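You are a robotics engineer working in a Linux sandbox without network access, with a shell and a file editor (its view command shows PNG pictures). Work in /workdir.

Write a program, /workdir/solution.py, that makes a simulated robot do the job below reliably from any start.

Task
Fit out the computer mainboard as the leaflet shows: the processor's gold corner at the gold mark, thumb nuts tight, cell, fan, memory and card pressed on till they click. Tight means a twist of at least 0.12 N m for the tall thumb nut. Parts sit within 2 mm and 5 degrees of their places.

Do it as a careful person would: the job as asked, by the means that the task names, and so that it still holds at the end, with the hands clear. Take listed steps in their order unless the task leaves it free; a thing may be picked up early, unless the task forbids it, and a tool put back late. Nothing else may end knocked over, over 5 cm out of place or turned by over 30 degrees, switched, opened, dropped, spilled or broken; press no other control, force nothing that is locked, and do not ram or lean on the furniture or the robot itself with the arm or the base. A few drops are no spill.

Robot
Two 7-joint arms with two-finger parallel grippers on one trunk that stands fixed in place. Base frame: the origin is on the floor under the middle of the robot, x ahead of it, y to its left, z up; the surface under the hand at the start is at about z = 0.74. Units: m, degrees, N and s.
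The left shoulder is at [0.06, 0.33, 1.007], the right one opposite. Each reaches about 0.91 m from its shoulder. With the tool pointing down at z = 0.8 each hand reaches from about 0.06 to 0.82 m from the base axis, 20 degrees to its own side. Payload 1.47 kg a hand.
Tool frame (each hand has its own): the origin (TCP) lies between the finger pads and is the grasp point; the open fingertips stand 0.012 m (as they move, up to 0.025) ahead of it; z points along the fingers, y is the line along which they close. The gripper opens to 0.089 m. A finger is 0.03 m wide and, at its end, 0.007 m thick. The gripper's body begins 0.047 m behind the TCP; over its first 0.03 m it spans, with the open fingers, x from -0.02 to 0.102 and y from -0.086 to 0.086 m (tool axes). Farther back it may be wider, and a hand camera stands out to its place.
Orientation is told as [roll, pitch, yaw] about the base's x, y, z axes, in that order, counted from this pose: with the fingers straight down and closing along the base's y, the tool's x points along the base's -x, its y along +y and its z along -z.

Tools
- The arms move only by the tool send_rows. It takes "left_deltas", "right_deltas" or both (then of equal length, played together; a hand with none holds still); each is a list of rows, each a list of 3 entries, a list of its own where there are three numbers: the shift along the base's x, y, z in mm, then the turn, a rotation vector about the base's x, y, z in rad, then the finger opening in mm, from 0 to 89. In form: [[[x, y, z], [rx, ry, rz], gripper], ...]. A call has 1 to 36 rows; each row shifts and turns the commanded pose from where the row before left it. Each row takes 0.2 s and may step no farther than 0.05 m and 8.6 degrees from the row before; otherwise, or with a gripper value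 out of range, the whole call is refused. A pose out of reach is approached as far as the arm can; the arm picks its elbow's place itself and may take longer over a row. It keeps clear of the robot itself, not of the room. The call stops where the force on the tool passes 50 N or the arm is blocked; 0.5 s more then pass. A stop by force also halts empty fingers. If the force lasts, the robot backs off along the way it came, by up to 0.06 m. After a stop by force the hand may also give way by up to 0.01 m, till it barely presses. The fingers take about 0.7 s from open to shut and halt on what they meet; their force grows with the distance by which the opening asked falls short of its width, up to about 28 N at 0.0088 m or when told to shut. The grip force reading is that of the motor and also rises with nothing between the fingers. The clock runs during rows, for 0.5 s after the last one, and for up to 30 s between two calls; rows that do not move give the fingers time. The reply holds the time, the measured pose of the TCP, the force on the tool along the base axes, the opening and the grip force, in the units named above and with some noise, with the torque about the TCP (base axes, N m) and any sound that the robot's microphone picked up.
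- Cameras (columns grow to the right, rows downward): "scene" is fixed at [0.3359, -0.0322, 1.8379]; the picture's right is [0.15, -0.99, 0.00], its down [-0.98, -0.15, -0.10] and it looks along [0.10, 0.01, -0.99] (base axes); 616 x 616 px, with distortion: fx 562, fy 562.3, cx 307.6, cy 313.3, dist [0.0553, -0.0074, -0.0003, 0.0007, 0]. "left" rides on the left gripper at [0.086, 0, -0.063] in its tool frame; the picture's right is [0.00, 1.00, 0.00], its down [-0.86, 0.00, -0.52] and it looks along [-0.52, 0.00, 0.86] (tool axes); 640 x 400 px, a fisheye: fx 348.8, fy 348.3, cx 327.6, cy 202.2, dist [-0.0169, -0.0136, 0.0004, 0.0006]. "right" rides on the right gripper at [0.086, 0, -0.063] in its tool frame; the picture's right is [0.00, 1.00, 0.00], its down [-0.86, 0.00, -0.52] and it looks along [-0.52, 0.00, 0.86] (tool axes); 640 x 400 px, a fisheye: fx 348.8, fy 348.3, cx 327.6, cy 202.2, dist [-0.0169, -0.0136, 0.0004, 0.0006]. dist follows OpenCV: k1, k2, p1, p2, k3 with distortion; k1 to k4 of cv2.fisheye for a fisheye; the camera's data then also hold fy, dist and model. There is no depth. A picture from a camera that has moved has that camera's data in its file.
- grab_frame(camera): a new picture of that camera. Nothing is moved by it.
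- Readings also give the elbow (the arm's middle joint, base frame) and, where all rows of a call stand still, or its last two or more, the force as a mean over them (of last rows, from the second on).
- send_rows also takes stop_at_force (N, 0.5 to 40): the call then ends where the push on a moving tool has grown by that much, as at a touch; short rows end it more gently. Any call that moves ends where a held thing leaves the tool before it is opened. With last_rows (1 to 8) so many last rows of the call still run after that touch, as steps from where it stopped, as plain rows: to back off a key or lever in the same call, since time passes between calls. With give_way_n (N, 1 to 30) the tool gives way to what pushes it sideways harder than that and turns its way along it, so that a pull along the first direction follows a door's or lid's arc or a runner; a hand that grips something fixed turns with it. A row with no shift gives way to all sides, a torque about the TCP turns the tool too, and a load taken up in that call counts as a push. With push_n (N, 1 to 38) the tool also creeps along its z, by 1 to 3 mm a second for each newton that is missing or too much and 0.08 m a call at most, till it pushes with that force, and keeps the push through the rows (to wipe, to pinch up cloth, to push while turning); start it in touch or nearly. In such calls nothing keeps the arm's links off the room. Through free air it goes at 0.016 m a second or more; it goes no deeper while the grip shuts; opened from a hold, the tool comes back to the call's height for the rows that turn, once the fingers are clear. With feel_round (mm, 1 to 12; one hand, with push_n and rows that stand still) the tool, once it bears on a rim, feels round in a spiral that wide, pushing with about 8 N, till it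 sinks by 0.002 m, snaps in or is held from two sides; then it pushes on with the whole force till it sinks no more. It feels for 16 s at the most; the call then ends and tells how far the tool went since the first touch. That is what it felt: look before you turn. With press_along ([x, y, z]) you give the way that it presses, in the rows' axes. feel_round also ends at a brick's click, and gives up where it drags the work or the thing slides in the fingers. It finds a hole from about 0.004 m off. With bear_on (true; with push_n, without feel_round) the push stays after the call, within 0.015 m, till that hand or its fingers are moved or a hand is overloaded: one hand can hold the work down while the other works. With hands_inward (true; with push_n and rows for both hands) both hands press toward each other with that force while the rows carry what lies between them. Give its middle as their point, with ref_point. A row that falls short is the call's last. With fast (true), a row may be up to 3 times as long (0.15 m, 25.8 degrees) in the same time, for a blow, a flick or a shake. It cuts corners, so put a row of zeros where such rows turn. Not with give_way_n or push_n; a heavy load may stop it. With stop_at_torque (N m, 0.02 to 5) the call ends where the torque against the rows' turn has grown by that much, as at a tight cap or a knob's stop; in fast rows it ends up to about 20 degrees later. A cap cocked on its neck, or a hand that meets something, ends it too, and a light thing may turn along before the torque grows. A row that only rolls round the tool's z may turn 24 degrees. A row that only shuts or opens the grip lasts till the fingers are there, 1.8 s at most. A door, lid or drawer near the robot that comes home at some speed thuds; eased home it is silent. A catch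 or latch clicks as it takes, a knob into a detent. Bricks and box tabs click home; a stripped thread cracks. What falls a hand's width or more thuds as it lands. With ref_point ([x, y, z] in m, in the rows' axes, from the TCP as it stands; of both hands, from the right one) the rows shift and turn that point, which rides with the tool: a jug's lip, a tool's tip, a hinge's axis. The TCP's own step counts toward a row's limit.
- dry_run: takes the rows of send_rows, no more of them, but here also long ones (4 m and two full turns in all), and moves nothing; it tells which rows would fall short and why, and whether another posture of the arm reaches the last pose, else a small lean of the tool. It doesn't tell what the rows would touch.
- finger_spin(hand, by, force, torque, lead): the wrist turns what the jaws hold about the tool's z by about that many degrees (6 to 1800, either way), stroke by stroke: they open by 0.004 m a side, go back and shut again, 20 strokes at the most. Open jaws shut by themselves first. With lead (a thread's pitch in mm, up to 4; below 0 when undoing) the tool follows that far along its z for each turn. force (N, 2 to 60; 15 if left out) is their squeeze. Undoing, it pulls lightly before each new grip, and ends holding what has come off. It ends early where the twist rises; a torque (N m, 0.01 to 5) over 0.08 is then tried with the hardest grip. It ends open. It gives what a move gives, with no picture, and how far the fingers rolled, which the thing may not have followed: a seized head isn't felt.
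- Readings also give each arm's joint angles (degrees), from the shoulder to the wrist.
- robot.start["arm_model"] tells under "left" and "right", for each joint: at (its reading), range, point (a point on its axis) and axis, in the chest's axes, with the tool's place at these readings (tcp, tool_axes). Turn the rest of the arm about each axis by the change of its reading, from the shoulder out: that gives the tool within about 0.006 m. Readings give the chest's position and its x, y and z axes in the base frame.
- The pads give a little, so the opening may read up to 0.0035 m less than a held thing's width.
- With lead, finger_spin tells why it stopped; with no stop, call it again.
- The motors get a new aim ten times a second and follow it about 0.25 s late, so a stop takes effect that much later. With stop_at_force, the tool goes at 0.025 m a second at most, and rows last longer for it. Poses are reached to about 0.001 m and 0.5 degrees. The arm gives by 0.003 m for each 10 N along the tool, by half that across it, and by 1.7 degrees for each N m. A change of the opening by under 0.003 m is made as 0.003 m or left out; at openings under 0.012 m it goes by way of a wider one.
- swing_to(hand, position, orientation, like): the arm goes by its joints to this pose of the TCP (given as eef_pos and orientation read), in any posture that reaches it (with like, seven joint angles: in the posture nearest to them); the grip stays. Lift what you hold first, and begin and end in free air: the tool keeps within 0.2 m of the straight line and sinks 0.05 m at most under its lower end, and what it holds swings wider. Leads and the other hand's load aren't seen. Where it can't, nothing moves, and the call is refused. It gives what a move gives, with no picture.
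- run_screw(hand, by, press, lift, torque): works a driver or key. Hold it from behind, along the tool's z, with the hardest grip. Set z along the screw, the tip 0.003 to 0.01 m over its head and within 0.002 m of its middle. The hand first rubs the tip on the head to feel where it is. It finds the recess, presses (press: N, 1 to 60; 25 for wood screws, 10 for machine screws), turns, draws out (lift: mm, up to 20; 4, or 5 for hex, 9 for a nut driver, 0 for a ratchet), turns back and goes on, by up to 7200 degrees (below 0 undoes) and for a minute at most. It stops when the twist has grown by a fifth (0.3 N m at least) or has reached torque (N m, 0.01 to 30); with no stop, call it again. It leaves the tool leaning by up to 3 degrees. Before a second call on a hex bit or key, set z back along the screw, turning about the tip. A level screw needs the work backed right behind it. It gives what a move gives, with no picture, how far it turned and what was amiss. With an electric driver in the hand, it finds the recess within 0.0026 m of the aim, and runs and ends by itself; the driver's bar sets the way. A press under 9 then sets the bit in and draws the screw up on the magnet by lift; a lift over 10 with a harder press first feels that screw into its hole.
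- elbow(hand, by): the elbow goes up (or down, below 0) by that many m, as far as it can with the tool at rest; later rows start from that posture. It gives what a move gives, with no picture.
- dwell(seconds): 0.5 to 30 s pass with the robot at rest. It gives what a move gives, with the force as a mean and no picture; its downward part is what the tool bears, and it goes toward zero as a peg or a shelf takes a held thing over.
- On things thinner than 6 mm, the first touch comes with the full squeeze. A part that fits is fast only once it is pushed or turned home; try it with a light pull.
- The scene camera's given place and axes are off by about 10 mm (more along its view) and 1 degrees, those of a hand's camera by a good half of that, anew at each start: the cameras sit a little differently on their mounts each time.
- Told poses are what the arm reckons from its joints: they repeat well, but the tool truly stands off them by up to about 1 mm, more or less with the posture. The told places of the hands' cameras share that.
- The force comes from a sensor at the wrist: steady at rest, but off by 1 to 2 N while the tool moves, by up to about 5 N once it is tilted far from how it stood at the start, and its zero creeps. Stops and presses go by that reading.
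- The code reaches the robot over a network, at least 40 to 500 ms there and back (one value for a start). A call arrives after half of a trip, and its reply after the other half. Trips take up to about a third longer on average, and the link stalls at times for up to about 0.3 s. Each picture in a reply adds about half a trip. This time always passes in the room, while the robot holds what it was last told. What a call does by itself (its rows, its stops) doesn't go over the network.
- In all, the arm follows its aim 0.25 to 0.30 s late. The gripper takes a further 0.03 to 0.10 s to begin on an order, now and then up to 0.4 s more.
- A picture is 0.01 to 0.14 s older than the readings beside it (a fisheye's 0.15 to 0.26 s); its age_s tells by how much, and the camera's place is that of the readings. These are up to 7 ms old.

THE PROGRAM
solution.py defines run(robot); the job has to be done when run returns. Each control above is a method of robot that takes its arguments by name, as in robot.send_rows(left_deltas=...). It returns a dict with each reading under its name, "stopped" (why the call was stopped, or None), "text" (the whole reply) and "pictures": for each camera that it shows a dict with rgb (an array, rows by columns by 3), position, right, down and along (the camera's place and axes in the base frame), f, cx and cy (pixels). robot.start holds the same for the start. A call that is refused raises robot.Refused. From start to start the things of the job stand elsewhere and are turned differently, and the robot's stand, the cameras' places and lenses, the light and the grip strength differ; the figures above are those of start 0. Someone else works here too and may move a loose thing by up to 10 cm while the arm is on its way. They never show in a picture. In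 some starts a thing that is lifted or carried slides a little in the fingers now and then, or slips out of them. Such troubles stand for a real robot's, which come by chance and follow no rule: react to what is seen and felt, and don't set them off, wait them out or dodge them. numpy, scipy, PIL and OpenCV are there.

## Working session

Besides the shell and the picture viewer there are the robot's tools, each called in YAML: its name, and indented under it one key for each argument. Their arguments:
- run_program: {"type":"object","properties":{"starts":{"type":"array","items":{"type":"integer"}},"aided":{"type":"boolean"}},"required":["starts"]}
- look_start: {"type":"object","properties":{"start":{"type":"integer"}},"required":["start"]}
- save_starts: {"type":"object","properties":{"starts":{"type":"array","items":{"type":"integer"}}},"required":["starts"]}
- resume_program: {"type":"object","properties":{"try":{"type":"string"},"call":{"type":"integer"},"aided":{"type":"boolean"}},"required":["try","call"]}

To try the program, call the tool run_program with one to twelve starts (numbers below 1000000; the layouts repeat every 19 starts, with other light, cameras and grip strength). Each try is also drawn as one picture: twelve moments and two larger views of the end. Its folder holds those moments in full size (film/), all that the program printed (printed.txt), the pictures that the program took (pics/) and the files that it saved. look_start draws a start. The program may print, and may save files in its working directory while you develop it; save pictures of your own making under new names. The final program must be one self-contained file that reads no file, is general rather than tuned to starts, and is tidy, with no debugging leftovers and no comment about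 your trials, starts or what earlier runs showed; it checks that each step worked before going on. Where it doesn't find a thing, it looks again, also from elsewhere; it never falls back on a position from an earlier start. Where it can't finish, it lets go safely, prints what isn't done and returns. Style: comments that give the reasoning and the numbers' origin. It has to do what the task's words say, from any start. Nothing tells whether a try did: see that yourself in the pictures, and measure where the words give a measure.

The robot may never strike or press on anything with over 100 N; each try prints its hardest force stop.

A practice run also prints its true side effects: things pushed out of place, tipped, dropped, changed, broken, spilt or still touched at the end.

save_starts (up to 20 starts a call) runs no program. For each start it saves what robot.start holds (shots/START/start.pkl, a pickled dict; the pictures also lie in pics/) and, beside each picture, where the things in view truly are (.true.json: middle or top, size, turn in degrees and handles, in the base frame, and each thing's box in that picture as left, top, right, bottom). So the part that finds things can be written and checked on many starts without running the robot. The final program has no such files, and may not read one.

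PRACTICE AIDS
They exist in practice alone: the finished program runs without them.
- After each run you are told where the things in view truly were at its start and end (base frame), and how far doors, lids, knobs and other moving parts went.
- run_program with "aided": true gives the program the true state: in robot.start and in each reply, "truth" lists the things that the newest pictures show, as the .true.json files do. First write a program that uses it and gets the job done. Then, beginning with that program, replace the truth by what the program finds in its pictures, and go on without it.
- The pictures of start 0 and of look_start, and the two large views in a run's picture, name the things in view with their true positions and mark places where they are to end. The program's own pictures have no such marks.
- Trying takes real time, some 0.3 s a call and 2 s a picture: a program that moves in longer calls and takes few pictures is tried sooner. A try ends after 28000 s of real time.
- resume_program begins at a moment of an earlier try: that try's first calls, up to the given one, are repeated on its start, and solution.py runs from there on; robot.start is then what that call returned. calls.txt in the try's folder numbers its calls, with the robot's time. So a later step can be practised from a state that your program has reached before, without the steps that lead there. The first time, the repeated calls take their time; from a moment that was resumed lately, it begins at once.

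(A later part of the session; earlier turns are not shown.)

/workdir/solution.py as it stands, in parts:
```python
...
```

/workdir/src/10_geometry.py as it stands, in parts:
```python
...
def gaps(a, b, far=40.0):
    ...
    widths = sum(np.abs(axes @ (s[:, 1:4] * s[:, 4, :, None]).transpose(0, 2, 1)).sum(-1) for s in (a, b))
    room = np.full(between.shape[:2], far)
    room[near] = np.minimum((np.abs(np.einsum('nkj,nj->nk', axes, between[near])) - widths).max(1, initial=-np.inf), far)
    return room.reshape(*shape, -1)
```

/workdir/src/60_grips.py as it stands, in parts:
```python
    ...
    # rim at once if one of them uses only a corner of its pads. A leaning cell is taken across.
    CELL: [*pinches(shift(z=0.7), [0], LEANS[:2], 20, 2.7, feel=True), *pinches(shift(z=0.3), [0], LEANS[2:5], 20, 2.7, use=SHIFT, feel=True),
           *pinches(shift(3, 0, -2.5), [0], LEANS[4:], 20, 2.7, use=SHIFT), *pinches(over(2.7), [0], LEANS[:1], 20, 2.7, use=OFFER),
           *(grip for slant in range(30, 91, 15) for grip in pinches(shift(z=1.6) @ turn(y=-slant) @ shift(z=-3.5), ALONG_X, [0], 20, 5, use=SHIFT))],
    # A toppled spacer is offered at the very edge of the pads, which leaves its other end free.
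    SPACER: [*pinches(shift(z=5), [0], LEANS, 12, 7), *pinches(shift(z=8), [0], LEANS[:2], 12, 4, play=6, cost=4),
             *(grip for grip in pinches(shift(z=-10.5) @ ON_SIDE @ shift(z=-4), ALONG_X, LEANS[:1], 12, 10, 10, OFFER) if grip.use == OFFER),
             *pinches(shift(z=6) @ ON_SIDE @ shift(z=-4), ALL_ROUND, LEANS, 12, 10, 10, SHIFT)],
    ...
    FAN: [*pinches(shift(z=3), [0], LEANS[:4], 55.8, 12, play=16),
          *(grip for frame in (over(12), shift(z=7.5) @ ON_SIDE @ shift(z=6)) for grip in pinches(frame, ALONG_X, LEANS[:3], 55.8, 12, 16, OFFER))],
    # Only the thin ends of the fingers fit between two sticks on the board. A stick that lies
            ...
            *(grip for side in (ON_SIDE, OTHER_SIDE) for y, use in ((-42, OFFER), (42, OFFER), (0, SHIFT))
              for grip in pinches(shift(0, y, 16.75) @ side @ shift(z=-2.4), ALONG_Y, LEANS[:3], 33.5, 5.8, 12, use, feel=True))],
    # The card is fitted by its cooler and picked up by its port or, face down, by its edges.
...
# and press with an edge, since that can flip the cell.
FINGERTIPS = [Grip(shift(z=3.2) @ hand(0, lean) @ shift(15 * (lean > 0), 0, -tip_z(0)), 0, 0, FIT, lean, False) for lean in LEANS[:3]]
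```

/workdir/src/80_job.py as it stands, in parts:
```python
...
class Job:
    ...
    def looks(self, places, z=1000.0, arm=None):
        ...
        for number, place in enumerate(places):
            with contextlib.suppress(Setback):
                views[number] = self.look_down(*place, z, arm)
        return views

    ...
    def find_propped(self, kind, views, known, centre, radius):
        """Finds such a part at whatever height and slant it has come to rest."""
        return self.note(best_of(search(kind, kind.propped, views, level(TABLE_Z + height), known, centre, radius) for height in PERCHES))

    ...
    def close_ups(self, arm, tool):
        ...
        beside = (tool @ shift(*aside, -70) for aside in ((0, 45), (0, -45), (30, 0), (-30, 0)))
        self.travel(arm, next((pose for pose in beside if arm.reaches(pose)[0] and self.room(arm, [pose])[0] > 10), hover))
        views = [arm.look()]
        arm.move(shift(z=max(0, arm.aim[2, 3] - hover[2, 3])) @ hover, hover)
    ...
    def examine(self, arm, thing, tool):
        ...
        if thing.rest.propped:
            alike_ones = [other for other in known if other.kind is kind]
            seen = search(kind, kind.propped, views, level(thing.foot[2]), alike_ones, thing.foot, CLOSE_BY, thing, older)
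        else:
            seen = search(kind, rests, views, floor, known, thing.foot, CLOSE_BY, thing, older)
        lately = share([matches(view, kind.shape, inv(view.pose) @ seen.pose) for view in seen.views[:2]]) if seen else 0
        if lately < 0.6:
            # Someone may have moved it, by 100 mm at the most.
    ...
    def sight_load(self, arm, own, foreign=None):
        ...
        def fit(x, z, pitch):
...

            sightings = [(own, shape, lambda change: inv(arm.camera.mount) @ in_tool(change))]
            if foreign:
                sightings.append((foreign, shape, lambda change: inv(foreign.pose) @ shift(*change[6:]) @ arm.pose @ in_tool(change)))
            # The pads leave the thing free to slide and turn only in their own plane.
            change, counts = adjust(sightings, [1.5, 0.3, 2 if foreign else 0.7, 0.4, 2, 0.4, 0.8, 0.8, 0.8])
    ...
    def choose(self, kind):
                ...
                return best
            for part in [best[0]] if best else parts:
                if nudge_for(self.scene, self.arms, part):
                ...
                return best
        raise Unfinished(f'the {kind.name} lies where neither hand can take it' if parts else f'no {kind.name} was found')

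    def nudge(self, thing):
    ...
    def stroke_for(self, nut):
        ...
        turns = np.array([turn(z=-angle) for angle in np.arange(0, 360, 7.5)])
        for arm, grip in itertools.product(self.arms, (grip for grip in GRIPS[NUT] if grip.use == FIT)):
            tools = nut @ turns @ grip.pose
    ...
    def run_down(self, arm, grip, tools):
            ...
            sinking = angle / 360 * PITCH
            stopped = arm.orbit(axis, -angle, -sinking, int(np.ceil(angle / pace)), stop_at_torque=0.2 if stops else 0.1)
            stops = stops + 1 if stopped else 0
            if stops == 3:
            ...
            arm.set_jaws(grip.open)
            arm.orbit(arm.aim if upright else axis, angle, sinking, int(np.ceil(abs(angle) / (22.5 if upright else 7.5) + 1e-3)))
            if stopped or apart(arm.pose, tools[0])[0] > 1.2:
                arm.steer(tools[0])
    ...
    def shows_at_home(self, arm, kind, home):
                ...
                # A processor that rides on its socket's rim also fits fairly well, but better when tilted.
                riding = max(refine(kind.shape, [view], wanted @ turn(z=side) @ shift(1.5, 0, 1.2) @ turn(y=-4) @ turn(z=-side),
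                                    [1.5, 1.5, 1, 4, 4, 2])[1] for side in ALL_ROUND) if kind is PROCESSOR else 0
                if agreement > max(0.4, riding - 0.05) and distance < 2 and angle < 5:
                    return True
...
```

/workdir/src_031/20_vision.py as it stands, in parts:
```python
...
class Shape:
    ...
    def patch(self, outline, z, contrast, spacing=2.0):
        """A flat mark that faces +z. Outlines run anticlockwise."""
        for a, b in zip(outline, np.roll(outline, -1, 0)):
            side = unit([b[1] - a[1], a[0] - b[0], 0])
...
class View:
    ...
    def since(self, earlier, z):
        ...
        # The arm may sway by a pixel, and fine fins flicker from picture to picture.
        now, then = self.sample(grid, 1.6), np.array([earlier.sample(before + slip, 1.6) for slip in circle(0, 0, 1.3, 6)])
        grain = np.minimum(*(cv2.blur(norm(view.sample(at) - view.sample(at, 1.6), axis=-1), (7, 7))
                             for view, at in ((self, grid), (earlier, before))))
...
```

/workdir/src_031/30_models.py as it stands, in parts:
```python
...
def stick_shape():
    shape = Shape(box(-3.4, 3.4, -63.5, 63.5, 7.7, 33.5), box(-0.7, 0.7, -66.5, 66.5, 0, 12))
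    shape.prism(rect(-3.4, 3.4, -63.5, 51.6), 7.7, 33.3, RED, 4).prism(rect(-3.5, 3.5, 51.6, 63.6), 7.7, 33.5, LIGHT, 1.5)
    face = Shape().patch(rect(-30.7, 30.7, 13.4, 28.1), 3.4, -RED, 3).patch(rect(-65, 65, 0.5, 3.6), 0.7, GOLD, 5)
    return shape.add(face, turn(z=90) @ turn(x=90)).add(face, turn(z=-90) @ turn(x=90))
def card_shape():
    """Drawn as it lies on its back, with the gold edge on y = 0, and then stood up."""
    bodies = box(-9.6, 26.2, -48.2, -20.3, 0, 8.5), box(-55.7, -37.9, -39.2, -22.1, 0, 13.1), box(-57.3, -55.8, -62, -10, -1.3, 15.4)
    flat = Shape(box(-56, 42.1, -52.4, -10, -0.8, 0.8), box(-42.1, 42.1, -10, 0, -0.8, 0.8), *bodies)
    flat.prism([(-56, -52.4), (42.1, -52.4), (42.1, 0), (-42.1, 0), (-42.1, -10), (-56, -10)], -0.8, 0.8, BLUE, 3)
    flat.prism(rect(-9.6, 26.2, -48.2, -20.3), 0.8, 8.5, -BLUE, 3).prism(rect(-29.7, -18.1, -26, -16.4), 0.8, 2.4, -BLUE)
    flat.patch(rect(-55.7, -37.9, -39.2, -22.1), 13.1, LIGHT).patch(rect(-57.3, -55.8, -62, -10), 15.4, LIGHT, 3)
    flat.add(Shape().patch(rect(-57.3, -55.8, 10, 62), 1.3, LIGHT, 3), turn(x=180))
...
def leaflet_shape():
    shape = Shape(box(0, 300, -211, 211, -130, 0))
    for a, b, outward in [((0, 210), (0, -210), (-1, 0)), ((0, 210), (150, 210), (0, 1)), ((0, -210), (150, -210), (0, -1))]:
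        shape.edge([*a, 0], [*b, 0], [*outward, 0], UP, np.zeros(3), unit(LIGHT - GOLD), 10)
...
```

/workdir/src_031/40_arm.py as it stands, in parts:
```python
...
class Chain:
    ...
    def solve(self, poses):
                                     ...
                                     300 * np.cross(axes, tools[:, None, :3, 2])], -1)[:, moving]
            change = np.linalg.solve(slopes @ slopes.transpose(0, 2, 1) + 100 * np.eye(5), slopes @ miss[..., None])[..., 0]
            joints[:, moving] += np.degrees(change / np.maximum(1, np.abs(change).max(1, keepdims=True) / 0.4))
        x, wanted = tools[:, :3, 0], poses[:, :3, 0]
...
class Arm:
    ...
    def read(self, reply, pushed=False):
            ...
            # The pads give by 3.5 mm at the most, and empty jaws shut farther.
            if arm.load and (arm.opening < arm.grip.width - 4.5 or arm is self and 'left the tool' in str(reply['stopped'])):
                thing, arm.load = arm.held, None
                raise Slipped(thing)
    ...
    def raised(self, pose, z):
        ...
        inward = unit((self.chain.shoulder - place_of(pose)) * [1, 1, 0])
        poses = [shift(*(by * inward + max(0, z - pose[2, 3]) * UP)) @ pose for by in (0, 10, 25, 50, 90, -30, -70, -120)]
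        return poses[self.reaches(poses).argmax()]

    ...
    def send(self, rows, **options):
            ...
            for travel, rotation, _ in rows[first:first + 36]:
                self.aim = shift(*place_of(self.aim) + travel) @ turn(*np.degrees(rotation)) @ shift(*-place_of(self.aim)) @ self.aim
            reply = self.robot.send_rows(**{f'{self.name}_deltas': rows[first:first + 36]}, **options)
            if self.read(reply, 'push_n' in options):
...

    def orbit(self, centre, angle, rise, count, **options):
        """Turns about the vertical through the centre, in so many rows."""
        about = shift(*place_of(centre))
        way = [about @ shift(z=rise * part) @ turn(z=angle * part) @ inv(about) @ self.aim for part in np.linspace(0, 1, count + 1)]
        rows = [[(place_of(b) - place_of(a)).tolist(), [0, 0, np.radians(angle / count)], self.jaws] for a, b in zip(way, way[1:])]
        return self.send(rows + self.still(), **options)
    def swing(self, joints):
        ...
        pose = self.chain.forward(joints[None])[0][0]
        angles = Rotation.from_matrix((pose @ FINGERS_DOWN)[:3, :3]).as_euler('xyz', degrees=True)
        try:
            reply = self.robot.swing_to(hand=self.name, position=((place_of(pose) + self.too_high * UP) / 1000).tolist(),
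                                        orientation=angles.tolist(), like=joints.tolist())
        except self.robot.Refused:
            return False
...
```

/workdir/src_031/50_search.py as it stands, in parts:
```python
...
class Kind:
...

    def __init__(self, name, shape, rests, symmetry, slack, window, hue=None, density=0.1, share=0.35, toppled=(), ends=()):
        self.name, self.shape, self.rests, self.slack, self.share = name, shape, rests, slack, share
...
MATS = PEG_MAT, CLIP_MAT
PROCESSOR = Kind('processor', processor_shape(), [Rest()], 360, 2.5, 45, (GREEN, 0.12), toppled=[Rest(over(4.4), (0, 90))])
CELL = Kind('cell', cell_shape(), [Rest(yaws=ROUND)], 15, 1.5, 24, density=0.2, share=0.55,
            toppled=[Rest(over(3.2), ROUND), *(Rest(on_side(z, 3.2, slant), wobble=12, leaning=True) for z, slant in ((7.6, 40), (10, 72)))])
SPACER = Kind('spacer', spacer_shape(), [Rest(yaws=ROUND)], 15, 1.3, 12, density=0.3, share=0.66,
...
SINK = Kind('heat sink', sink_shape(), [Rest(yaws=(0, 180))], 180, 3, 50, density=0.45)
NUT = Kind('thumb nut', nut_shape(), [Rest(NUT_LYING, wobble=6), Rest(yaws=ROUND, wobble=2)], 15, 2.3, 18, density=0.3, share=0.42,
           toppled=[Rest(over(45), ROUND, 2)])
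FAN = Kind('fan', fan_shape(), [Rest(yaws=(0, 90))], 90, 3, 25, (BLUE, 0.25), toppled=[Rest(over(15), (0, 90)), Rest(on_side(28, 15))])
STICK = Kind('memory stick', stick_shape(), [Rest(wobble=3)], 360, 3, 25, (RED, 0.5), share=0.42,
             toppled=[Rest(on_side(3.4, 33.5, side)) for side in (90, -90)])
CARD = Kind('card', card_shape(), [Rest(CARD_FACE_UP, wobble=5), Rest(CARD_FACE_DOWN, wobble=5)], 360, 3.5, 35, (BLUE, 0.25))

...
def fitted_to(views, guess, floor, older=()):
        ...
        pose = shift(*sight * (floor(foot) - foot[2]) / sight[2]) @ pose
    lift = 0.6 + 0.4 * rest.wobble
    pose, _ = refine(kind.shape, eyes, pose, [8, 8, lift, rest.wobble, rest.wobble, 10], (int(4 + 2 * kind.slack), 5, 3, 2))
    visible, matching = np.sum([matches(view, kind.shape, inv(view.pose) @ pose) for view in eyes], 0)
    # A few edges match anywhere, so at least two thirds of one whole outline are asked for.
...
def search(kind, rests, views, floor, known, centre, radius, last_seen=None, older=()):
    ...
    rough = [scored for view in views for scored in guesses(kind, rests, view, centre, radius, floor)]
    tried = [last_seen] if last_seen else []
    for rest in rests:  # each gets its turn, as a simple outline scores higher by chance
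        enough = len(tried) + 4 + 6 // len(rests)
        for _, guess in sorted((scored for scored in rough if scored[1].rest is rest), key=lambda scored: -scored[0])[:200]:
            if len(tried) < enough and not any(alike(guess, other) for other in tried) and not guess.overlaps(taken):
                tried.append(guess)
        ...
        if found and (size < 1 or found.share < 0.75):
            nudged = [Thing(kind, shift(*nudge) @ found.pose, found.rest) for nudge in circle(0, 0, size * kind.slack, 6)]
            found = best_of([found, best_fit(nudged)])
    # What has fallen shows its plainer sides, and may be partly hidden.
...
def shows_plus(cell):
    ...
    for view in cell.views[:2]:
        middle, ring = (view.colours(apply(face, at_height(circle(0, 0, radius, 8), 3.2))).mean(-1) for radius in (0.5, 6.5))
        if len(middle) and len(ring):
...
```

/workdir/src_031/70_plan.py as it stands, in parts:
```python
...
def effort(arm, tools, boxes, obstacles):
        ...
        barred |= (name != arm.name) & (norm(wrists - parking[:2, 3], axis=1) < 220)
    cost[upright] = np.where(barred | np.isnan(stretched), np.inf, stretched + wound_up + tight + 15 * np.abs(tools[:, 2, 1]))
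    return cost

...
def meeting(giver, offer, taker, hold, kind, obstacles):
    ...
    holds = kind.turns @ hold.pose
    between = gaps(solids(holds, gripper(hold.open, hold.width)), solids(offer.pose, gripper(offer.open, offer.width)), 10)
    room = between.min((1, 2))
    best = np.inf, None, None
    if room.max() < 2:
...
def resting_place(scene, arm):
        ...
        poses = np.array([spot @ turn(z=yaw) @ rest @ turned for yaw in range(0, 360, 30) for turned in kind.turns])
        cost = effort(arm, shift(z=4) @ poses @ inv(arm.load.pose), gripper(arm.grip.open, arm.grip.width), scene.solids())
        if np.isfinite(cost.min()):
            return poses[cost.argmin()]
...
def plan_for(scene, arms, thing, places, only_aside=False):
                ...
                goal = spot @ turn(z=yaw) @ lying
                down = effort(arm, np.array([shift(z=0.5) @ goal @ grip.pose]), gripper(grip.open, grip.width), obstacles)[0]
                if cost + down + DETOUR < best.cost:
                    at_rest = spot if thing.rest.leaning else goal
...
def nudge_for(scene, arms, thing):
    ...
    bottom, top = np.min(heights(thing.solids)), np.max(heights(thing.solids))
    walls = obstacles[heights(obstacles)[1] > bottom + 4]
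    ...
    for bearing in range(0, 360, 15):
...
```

```bash
cd /workdir; cp -r src src_032; python3 - <<'E'
from ed import sub
import glob,ast
def brk(path,line_start,*markers):
    """break the (unique) line containing line_start before each marker, aligned to the innermost open bracket"""
    L=open(path).read().split('\n'); idx=[i for i,l in enumerate(L) if line_start in l]
    assert len(idx)==1,(path,line_start,idx); i=idx[0]
    for m in markers:
        l=L[i]; p=l.index(m); text='\n'.join(L[max(0,i-3):i]+[l[:p]])
        stack=[]
        for row in L[max(0,i-40):i]+[l[:p]]:
            code=row.split('#')[0]
            for c,ch in enumerate(code):
                if ch in '([{': stack.append(c)
                elif ch in ')]}' and stack: stack.pop()
        assert stack,(path,m)
        L[i:i+1]=[l[:p].rstrip(),' '*(stack[-1]+1)+l[p:]]; i+=1
    open(path,'w').write('\n'.join(L))
sub('src/10_geometry.py',('''    room = np.full(between.shape[:2], far)
    room[near] = np.minimum((np.abs(np.einsum('nkj,nj->nk', axes, between[near])) - widths).max(1, initial=-np.inf), far)
''','''    spans = np.abs(np.einsum('nkj,nj->nk', axes, between[near]))
    room = np.full(between.shape[:2], far)
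    room[near] = np.minimum((spans - widths).max(1, initial=-np.inf), far)
'''))
sub('src/20_vision.py',('''        now, then = self.sample(grid, 1.6), np.array([earlier.sample(before + slip, 1.6) for slip in circle(0, 0, 1.3, 6)])
''','''        now = self.sample(grid, 1.6)
        then = np.array([earlier.sample(before + slip, 1.6) for slip in circle(0, 0, 1.3, 6)])
'''))
sub('src/30_models.py',('7.7, 33.3, RED, 4).prism(','7.7, 33.3, RED, 4)\n    shape.prism('),
 ('0.8, 8.5, -BLUE, 3).prism(','0.8, 8.5, -BLUE, 3)\n    flat.prism('),
 ('''    bodies = box(-9.6, 26.2, -48.2, -20.3, 0, 8.5), box(-55.7, -37.9, -39.2, -22.1, 0, 13.1), box(-57.3, -55.8, -62, -10, -1.3, 15.4)
    flat = Shape(box(-56, 42.1, -52.4, -10, -0.8, 0.8), box(-42.1, 42.1, -10, 0, -0.8, 0.8), *bodies)
''','''    cooler, port = box(-9.6, 26.2, -48.2, -20.3, 0, 8.5), box(-55.7, -37.9, -39.2, -22.1, 0, 13.1)
    bracket = box(-57.3, -55.8, -62, -10, -1.3, 15.4)
    flat = Shape(box(-56, 42.1, -52.4, -10, -0.8, 0.8), box(-42.1, 42.1, -10, 0, -0.8, 0.8), cooler, port, bracket)
'''))
brk('src/30_models.py','for a, b, outward in [((0, 210)','((0, -210), (150, -210)')
sub('src/40_arm.py',('''            change = np.linalg.solve(slopes @ slopes.transpose(0, 2, 1) + 100 * np.eye(5), slopes @ miss[..., None])[..., 0]
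''','''            damped = slopes @ slopes.transpose(0, 2, 1) + 100 * np.eye(5)
            change = np.linalg.solve(damped, slopes @ miss[..., None])[..., 0]
'''),
('''            if arm.load and (arm.opening < arm.grip.width - 4.5 or arm is self and 'left the tool' in str(reply['stopped'])):
''','''            told = arm is self and 'left the tool' in str(reply['stopped'])
            if arm.load and (arm.opening < arm.grip.width - 4.5 or told):
'''),
('''        poses = [shift(*(by * inward + max(0, z - pose[2, 3]) * UP)) @ pose for by in (0, 10, 25, 50, 90, -30, -70, -120)]
''','''        rise = max(0, z - pose[2, 3]) * UP
        poses = [shift(*(by * inward + rise)) @ pose for by in (0, 10, 25, 50, 90, -30, -70, -120)]
'''),
('''                self.aim = shift(*place_of(self.aim) + travel) @ turn(*np.degrees(rotation)) @ shift(*-place_of(self.aim)) @ self.aim
''','''                place = place_of(self.aim)
                self.aim = shift(*place + travel) @ turn(*np.degrees(rotation)) @ shift(*-place) @ self.aim
'''),
('''            reply = self.robot.swing_to(hand=self.name, position=((place_of(pose) + self.too_high * UP) / 1000).tolist(),
                                        orientation=angles.tolist(), like=joints.tolist())
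''','''            reply = self.robot.swing_to(hand=self.name, position=position.tolist(), orientation=angles.tolist(),
                                        like=joints.tolist())
'''),
('''        angles = Rotation.from_matrix((pose @ FINGERS_DOWN)''','''        position = (place_of(pose) + self.too_high * UP) / 1000
        angles = Rotation.from_matrix((pose @ FINGERS_DOWN)'''))
brk('src/40_arm.py','way = [about @ shift(z=rise','for part in')
brk('src/40_arm.py','rows = [[(place_of(b) - place_of(a))','for a, b in zip')
f='src/50_search.py'
brk(f,'def __init__(self, name, shape, rests','toppled=()')
brk(f,"PROCESSOR = Kind(",'toppled=')
brk(f,'toppled=[Rest(over(3.2), ROUND)','*(Rest(on_side')
sub(f,('''15, 2.3, 18, density=0.3, share=0.42,
           toppled=''','''15, 2.3, 18,
           density=0.3, share=0.42, toppled='''),
('''    lift = 0.6 + 0.4 * rest.wobble
    pose, _ = refine(kind.shape, eyes, pose, [8, 8, lift, rest.wobble, rest.wobble, 10], (int(4 + 2 * kind.slack), 5, 3, 2))
''','''    spread = [8, 8, 0.6 + 0.4 * rest.wobble, rest.wobble, rest.wobble, 10]
    pose, _ = refine(kind.shape, eyes, pose, spread, (int(4 + 2 * kind.slack), 5, 3, 2))
'''),
('''    tried = [last_seen] if last_seen else []
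''','''    rough.sort(key=lambda scored: -scored[0])
    tried = [last_seen] if last_seen else []
'''),
('''        for _, guess in sorted((scored for scored in rough if scored[1].rest is rest), key=lambda scored: -scored[0])[:200]:
''','''        for guess in [guess for _, guess in rough if guess.rest is rest][:200]:
'''),
('''            nudged = [Thing(kind, shift(*nudge) @ found.pose, found.rest) for nudge in circle(0, 0, size * kind.slack, 6)]
''','''            nudged = [Thing(kind, shift(*by) @ found.pose, found.rest) for by in circle(0, 0, size * kind.slack, 6)]
'''))
brk(f,"FAN = Kind(",'toppled=')
brk(f,"CARD = Kind(",'(BLUE, 0.25)')
brk(f,'middle, ring = (view.colours','for radius in')
f='src/60_grips.py'
brk(f,'CELL: [*pinches(shift(z=0.7)','*pinches(shift(z=0.3)')
brk(f,'*pinches(shift(3, 0, -2.5)','*pinches(over(2.7)')
brk(f,'for slant in range(30, 91, 15)','for grip in pinches')
brk(f,'shift(z=-10.5) @ ON_SIDE','if grip.use')
brk(f,'for frame in (over(12)','for grip in pinches')
brk(f,'shift(0, y, 16.75)','LEANS[:3]')
brk(f,'FINGERTIPS = [Grip','for lean in')
f='src/70_plan.py'
sub(f,('''    cost[upright] = np.where(barred | np.isnan(stretched), np.inf, stretched + wound_up + tight + 15 * np.abs(tools[:, 2, 1]))
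''','''    askew = 15 * np.abs(tools[:, 2, 1])
    cost[upright] = np.where(barred | np.isnan(stretched), np.inf, stretched + wound_up + tight + askew)
'''),
('''    between = gaps(solids(holds, gripper(hold.open, hold.width)), solids(offer.pose, gripper(offer.open, offer.width)), 10)
    room = between.min((1, 2))
''','''    giving = solids(offer.pose, gripper(offer.open, offer.width))
    room = gaps(solids(holds, gripper(hold.open, hold.width)), giving, 10).min((1, 2))
'''),
('''        cost = effort(arm, shift(z=4) @ poses @ inv(arm.load.pose), gripper(arm.grip.open, arm.grip.width), scene.solids())
''','''        tools = shift(z=4) @ poses @ inv(arm.load.pose)
        cost = effort(arm, tools, gripper(arm.grip.open, arm.grip.width), scene.solids())
'''),
('''                down = effort(arm, np.array([shift(z=0.5) @ goal @ grip.pose]), gripper(grip.open, grip.width), obstacles)[0]
''','''                tool = shift(z=0.5) @ goal @ grip.pose
                down = effort(arm, tool[None], gripper(grip.open, grip.width), obstacles)[0]
'''),
('''        for yaw, opening, z in itertools.product(ALL_ROUND, (0, 40, WIDE_OPEN), (bottom + 1.5, (bottom + top) / 2, top - 2.5)):
''','''        for yaw, opening, z in itertools.product(ALL_ROUND, (0, 40, WIDE_OPEN), levels):
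'''),
('''    walls = obstacles[heights(obstacles)[1] > bottom + 4]
''','''    levels = bottom + 1.5, (bottom + top) / 2, top - 2.5
    walls = obstacles[heights(obstacles)[1] > bottom + 4]
'''),
('''            tool = shift(*thing.middle[:2], z) @ hand(bearing + yaw) @ shift(0, -(opening / 2 + 3.5) * (opening > 0), -tip_z(opening))
''','''            fingertip = shift(0, (opening / 2 + 3.5) * (opening > 0), tip_z(opening))
            tool = shift(*thing.middle[:2], z) @ hand(bearing + yaw) @ inv(fingertip)
'''))
f='src/80_job.py'
sub(f,('''            with contextlib.suppress(Setback):
                self.travel(arm, shift(*place, TABLE_Z + TRAY + 95) @ hand(np.degrees(np.arctan2(out[1], out[0])) + yaw))
''','''            bearing = np.degrees(np.arctan2(out[1], out[0]))
            with contextlib.suppress(Setback):
                self.travel(arm, shift(*place, TABLE_Z + TRAY + 95) @ hand(bearing + yaw))
'''),
('''        self.travel(arm, next((pose for pose in beside if arm.reaches(pose)[0] and self.room(arm, [pose])[0] > 10), hover))
''','''        free = (pose for pose in beside if arm.reaches(pose)[0] and self.room(arm, [pose])[0] > 10)
        self.travel(arm, next(free, hover))
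'''),
('''            alike_ones = [other for other in known if other.kind is kind]
            seen = search(kind, kind.propped, views, level(thing.foot[2]), alike_ones, thing.foot, CLOSE_BY, thing, older)
''','''            others = [other for other in known if other.kind is kind]
            seen = search(kind, kind.propped, views, level(thing.foot[2]), others, thing.foot, CLOSE_BY, thing, older)
'''),
('''        lately = share([matches(view, kind.shape, inv(view.pose) @ seen.pose) for view in seen.views[:2]]) if seen else 0
''','''        lately = share([matches(v, kind.shape, inv(v.pose) @ seen.pose) for v in seen.views[:2]]) if seen else 0
'''),
('''            sightings = [(own, shape, lambda change: inv(arm.camera.mount) @ in_tool(change))]
            if foreign:
                sightings.append((foreign, shape, lambda change: inv(foreign.pose) @ shift(*change[6:]) @ arm.pose @ in_tool(change)))
''','''            def from_beside(change):
                return inv(foreign.pose) @ shift(*change[6:]) @ arm.pose @ in_tool(change)

            sightings = [(own, shape, lambda change: inv(arm.camera.mount) @ in_tool(change))]
            if foreign:
                sightings.append((foreign, shape, from_beside))
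'''),
('''        raise Unfinished(f'the {kind.name} lies where neither hand can take it' if parts else f'no {kind.name} was found')
''','''        raise Unfinished(f'neither hand can take the {kind.name}' if parts else f'no {kind.name} was found')
'''),
('''            stopped = arm.orbit(axis, -angle, -sinking, int(np.ceil(angle / pace)), stop_at_torque=0.2 if stops else 0.1)
''','''            stopped = arm.orbit(axis, -angle, -sinking, pace, stop_at_torque=0.2 if stops else 0.1)
'''),
('''            arm.orbit(arm.aim if upright else axis, angle, sinking, int(np.ceil(abs(angle) / (22.5 if upright else 7.5) + 1e-3)))
''','''            arm.orbit(arm.aim if upright else axis, angle, sinking, 22.5 if upright else 7.5)
'''),
('''                riding = max(refine(kind.shape, [view], wanted @ turn(z=side) @ shift(1.5, 0, 1.2) @ turn(y=-4) @ turn(z=-side),
                                    [1.5, 1.5, 1, 4, 4, 2])[1] for side in ALL_ROUND) if kind is PROCESSOR else 0
''','''                tilts = [turn(z=side) @ shift(1.5, 0, 1.2) @ turn(y=-4) @ turn(z=-side) for side in ALL_ROUND]
                riding = max((refine(kind.shape, [view], wanted @ tilt, [1.5, 1.5, 1, 4, 4, 2])[1]
                              for tilt in tilts if kind is PROCESSOR), default=0)
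'''))
brk(f,'return self.note(best_of(search(kind, kind.propped','for height in')
sub('src/40_arm.py',('''    def orbit(self, centre, angle, rise, count, **options):
        """Turns about the vertical through the centre, in so many rows."""
        about = shift(*place_of(centre))
''','''    def orbit(self, centre, angle, rise, pace, **options):
        """Turns about the vertical through the centre, by at most this many degrees in each row."""
        about, count = shift(*place_of(centre)), int(np.ceil(max(abs(angle) / pace, 1e-3)))
'''))
E
python3 build.py; awk 'length>120 {print FILENAME":"FNR": "$0}' src/*.py; diff -r src_032 src | grep '^>' | cut -c1-140
```

```text
unused: []
longest line 120 lines 2184 over 120: 0
>     spans = np.abs(np.einsum('nkj,nj->nk', axes, between[near]))
>     room[near] = np.minimum((spans - widths).max(1, initial=-np.inf), far)
>         now = self.sample(grid, 1.6)
>         then = np.array([earlier.sample(before + slip, 1.6) for slip in circle(0, 0, 1.3, 6)])
>     shape.prism(rect(-3.4, 3.4, -63.5, 51.6), 7.7, 33.3, RED, 4)
>     shape.prism(rect(-3.5, 3.5, 51.6, 63.6), 7.7, 33.5, LIGHT, 1.5)
>     cooler, port = box(-9.6, 26.2, -48.2, -20.3, 0, 8.5), box(-55.7, -37.9, -39.2, -22.1, 0, 13.1)
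>     bracket = box(-57.3, -55.8, -62, -10, -1.3, 15.4)
>     flat = Shape(box(-56, 42.1, -52.4, -10, -0.8, 0.8), box(-42.1, 42.1, -10, 0, -0.8, 0.8), cooler, port, bracket)
>     flat.prism(rect(-9.6, 26.2, -48.2, -20.3), 0.8, 8.5, -BLUE, 3)
>     flat.prism(rect(-29.7, -18.1, -26, -16.4), 0.8, 2.4, -BLUE)
>     for a, b, outward in [((0, 210), (0, -210), (-1, 0)), ((0, 210), (150, 210), (0, 1)),
>                           ((0, -210), (150, -210), (0, -1))]:
>             damped = slopes @ slopes.transpose(0, 2, 1) + 100 * np.eye(5)
>             change = np.linalg.solve(damped, slopes @ miss[..., None])[..., 0]
>             told = arm is self and 'left the tool' in str(reply['stopped'])
>             if arm.load and (arm.opening < arm.grip.width - 4.5 or told):
>         rise = max(0, z - pose[2, 3]) * UP
>         poses = [shift(*(by * inward + rise)) @ pose for by in (0, 10, 25, 50, 90, -30, -70, -120)]
>                 place = place_of(self.aim)
>                 self.aim = shift(*place + travel) @ turn(*np.degrees(rotation)) @ shift(*-place) @ self.aim
>     def orbit(self, centre, angle, rise, pace, **options):
>         """Turns about the vertical through the centre, by at most this many degrees in each row."""
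>         about, count = shift(*place_of(centre)), int(np.ceil(max(abs(angle) / pace, 1e-3)))
>         way = [about @ shift(z=rise * part) @ turn(z=angle * part) @ inv(about) @ self.aim
>                for part in np.linspace(0, 1, count + 1)]
>         rows = [[(place_of(b) - place_of(a)).tolist(), [0, 0, np.radians(angle / count)], self.jaws]
>                 for a, b in zip(way, way[1:])]
>         position = (place_of(pose) + self.too_high * UP) / 1000
>             reply = self.robot.swing_to(hand=self.name, position=position.tolist(), orientation=angles.tolist(),
>                                         like=joints.tolist())
>     def __init__(self, name, shape, rests, symmetry, slack, window, hue=None, density=0.1, share=0.35,
>                  toppled=(), ends=()):
> PROCESSOR = Kind('processor', processor_shape(), [Rest()], 360, 2.5, 45, (GREEN, 0.12),
>                  toppled=[Rest(over(4.4), (0, 90))])
>             toppled=[Rest(over(3.2), ROUND),
>                      *(Rest(on_side(z, 3.2, slant), wobble=12, leaning=True) for z, slant in ((7.6, 40), (10, 72)))])
> NUT = Kind('thumb nut', nut_shape(), [Rest(NUT_LYING, wobble=6), Rest(yaws=ROUND, wobble=2)], 15, 2.3, 18,
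>            density=0.3, share=0.42, toppled=[Rest(over(45), ROUND, 2)])
> FAN = Kind('fan', fan_shape(), [Rest(yaws=(0, 90))], 90, 3, 25, (BLUE, 0.25),
>            toppled=[Rest(over(15), (0, 90)), Rest(on_side(28, 15))])
> CARD = Kind('card', card_shape(), [Rest(CARD_FACE_UP, wobble=5), Rest(CARD_FACE_DOWN, wobble=5)], 360, 3.5, 35,
>             (BLUE, 0.25))
>     spread = [8, 8, 0.6 + 0.4 * rest.wobble, rest.wobble, rest.wobble, 10]
>     pose, _ = refine(kind.shape, eyes, pose, spread, (int(4 + 2 * kind.slack), 5, 3, 2))
>     rough.sort(key=lambda scored: -scored[0])
>         for guess in [guess for _, guess in rough if guess.rest is rest][:200]:
>             nudged = [Thing(kind, shift(*by) @ found.pose, found.rest) for by in circle(0, 0, size * kind.slack, 6)]
>         middle, ring = (view.colours(apply(face, at_height(circle(0, 0, radius, 8), 3.2))).mean(-1)
>                         for radius in (0.5, 6.5))
>     CELL: [*pinches(shift(z=0.7), [0], LEANS[:2], 20, 2.7, feel=True),
>            *pinches(shift(z=0.3), [0], LEANS[2:5], 20, 2.7, use=SHIFT, feel=True),
>            *pinches(shift(3, 0, -2.5), [0], LEANS[4:], 20, 2.7, use=SHIFT),
>            *pinches(over(2.7), [0], LEANS[:1], 20, 2.7, use=OFFER),
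>            *(grip for slant in range(30, 91, 15)
>              for grip in pinches(shift(z=1.6) @ turn(y=-slant) @ shift(z=-3.5), ALONG_X, [0], 20, 5, use=SHIFT))],
>              *(grip for grip in pinches(shift(z=-10.5) @ ON_SIDE @ shift(z=-4), ALONG_X, LEANS[:1], 12, 10, 10, OFFER)
>                if grip.use == OFFER),
>           *(grip for frame in (over(12), shift(z=7.5) @ ON_SIDE @ shift(z=6))
>             for grip in pinches(frame, ALONG_X, LEANS[:3], 55.8, 12, 16, OFFER))],
>               for grip in pinches(shift(0, y, 16.75) @ side @ shift(z=-2.4), ALONG_Y,
>                                   LEANS[:3], 33.5, 5.8, 12, use, feel=True))],
> FINGERTIPS = [Grip(shift(z=3.2) @ hand(0, lean) @ shift(15 * (lean > 0), 0, -tip_z(0)), 0, 0, FIT, lean, False)
>               for lean in LEANS[:3]]
>     askew = 15 * np.abs(tools[:, 2, 1])
>     cost[upright] = np.where(barred | np.isnan(stretched), np.inf, stretched + wound_up + tight + askew)
>     giving = solids(offer.pose, gripper(offer.open, offer.width))
>     room = gaps(solids(holds, gripper(hold.open, hold.width)), giving, 10).min((1, 2))
>         tools = shift(z=4) @ poses @ inv(arm.load.pose)
>         cost = effort(arm, tools, gripper(arm.grip.open, arm.grip.width), scene.solids())
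>                 tool = shift(z=0.5) @ goal @ grip.pose
>                 down = effort(arm, tool[None], gripper(grip.open, grip.width), obstacles)[0]
>     levels = bottom + 1.5, (bottom + top) / 2, top - 2.5
>         for yaw, opening, z in itertools.product(ALL_ROUND, (0, 40, WIDE_OPEN), levels):
>             fingertip = shift(0, (opening / 2 + 3.5) * (opening > 0), tip_z(opening))
>             tool = shift(*thing.middle[:2], z) @ hand(bearing + yaw) @ inv(fingertip)
>             bearing = np.degrees(np.arctan2(out[1], out[0]))
>                 self.travel(arm, shift(*place, TABLE_Z + TRAY + 95) @ hand(bearing + yaw))
>         return self.note(best_of(search(kind, kind.propped, views, level(TABLE_Z + height), known, centre, radius)
>                                  for height in PERCHES))
>         free = (pose for pose in beside if arm.reaches(pose)[0] and self.room(arm, [pose])[0] > 10)
>         self.travel(arm, next(free, hover))
>             others = [other for other in known if other.kind is kind]
>             seen = search(kind, kind.propped, views, level(thing.foot[2]), others, thing.foot, CLOSE_BY, thing, older)
>         lately = share([matches(v, kind.shape, inv(v.pose) @ seen.pose) for v in seen.views[:2]]) if seen else 0
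>             def from_beside(change):
>                 return inv(foreign.pose) @ shift(*change[6:]) @ arm.pose @ in_tool(change)
> 
>                 sightings.append((foreign, shape, from_beside))
>         raise Unfinished(f'neither hand can take the {kind.name}' if parts else f'no {kind.name} was found')
>             stopped = arm.orbit(axis, -angle, -sinking, pace, stop_at_torque=0.2 if stops else 0.1)
>             arm.orbit(arm.aim if upright else axis, angle, sinking, 22.5 if upright else 7.5)
>                 tilts = [turn(z=side) @ shift(1.5, 0, 1.2) @ turn(y=-4) @ turn(z=-side) for side in ALL_ROUND]
>                 riding = max((refine(kind.shape, [view], wanted @ tilt, [1.5, 1.5, 1, 4, 4, 2])[1]
>                               for tilt in tilts if kind is PROCESSOR), default=0)
```

```bash
cd /workdir; python3 build.py solution.py; cp solution.py sol_033.py; python3 -c "import solution; print('ok')"
```

```text
unused: []
longest line 120 lines 2184 over 120: 0
ok
```

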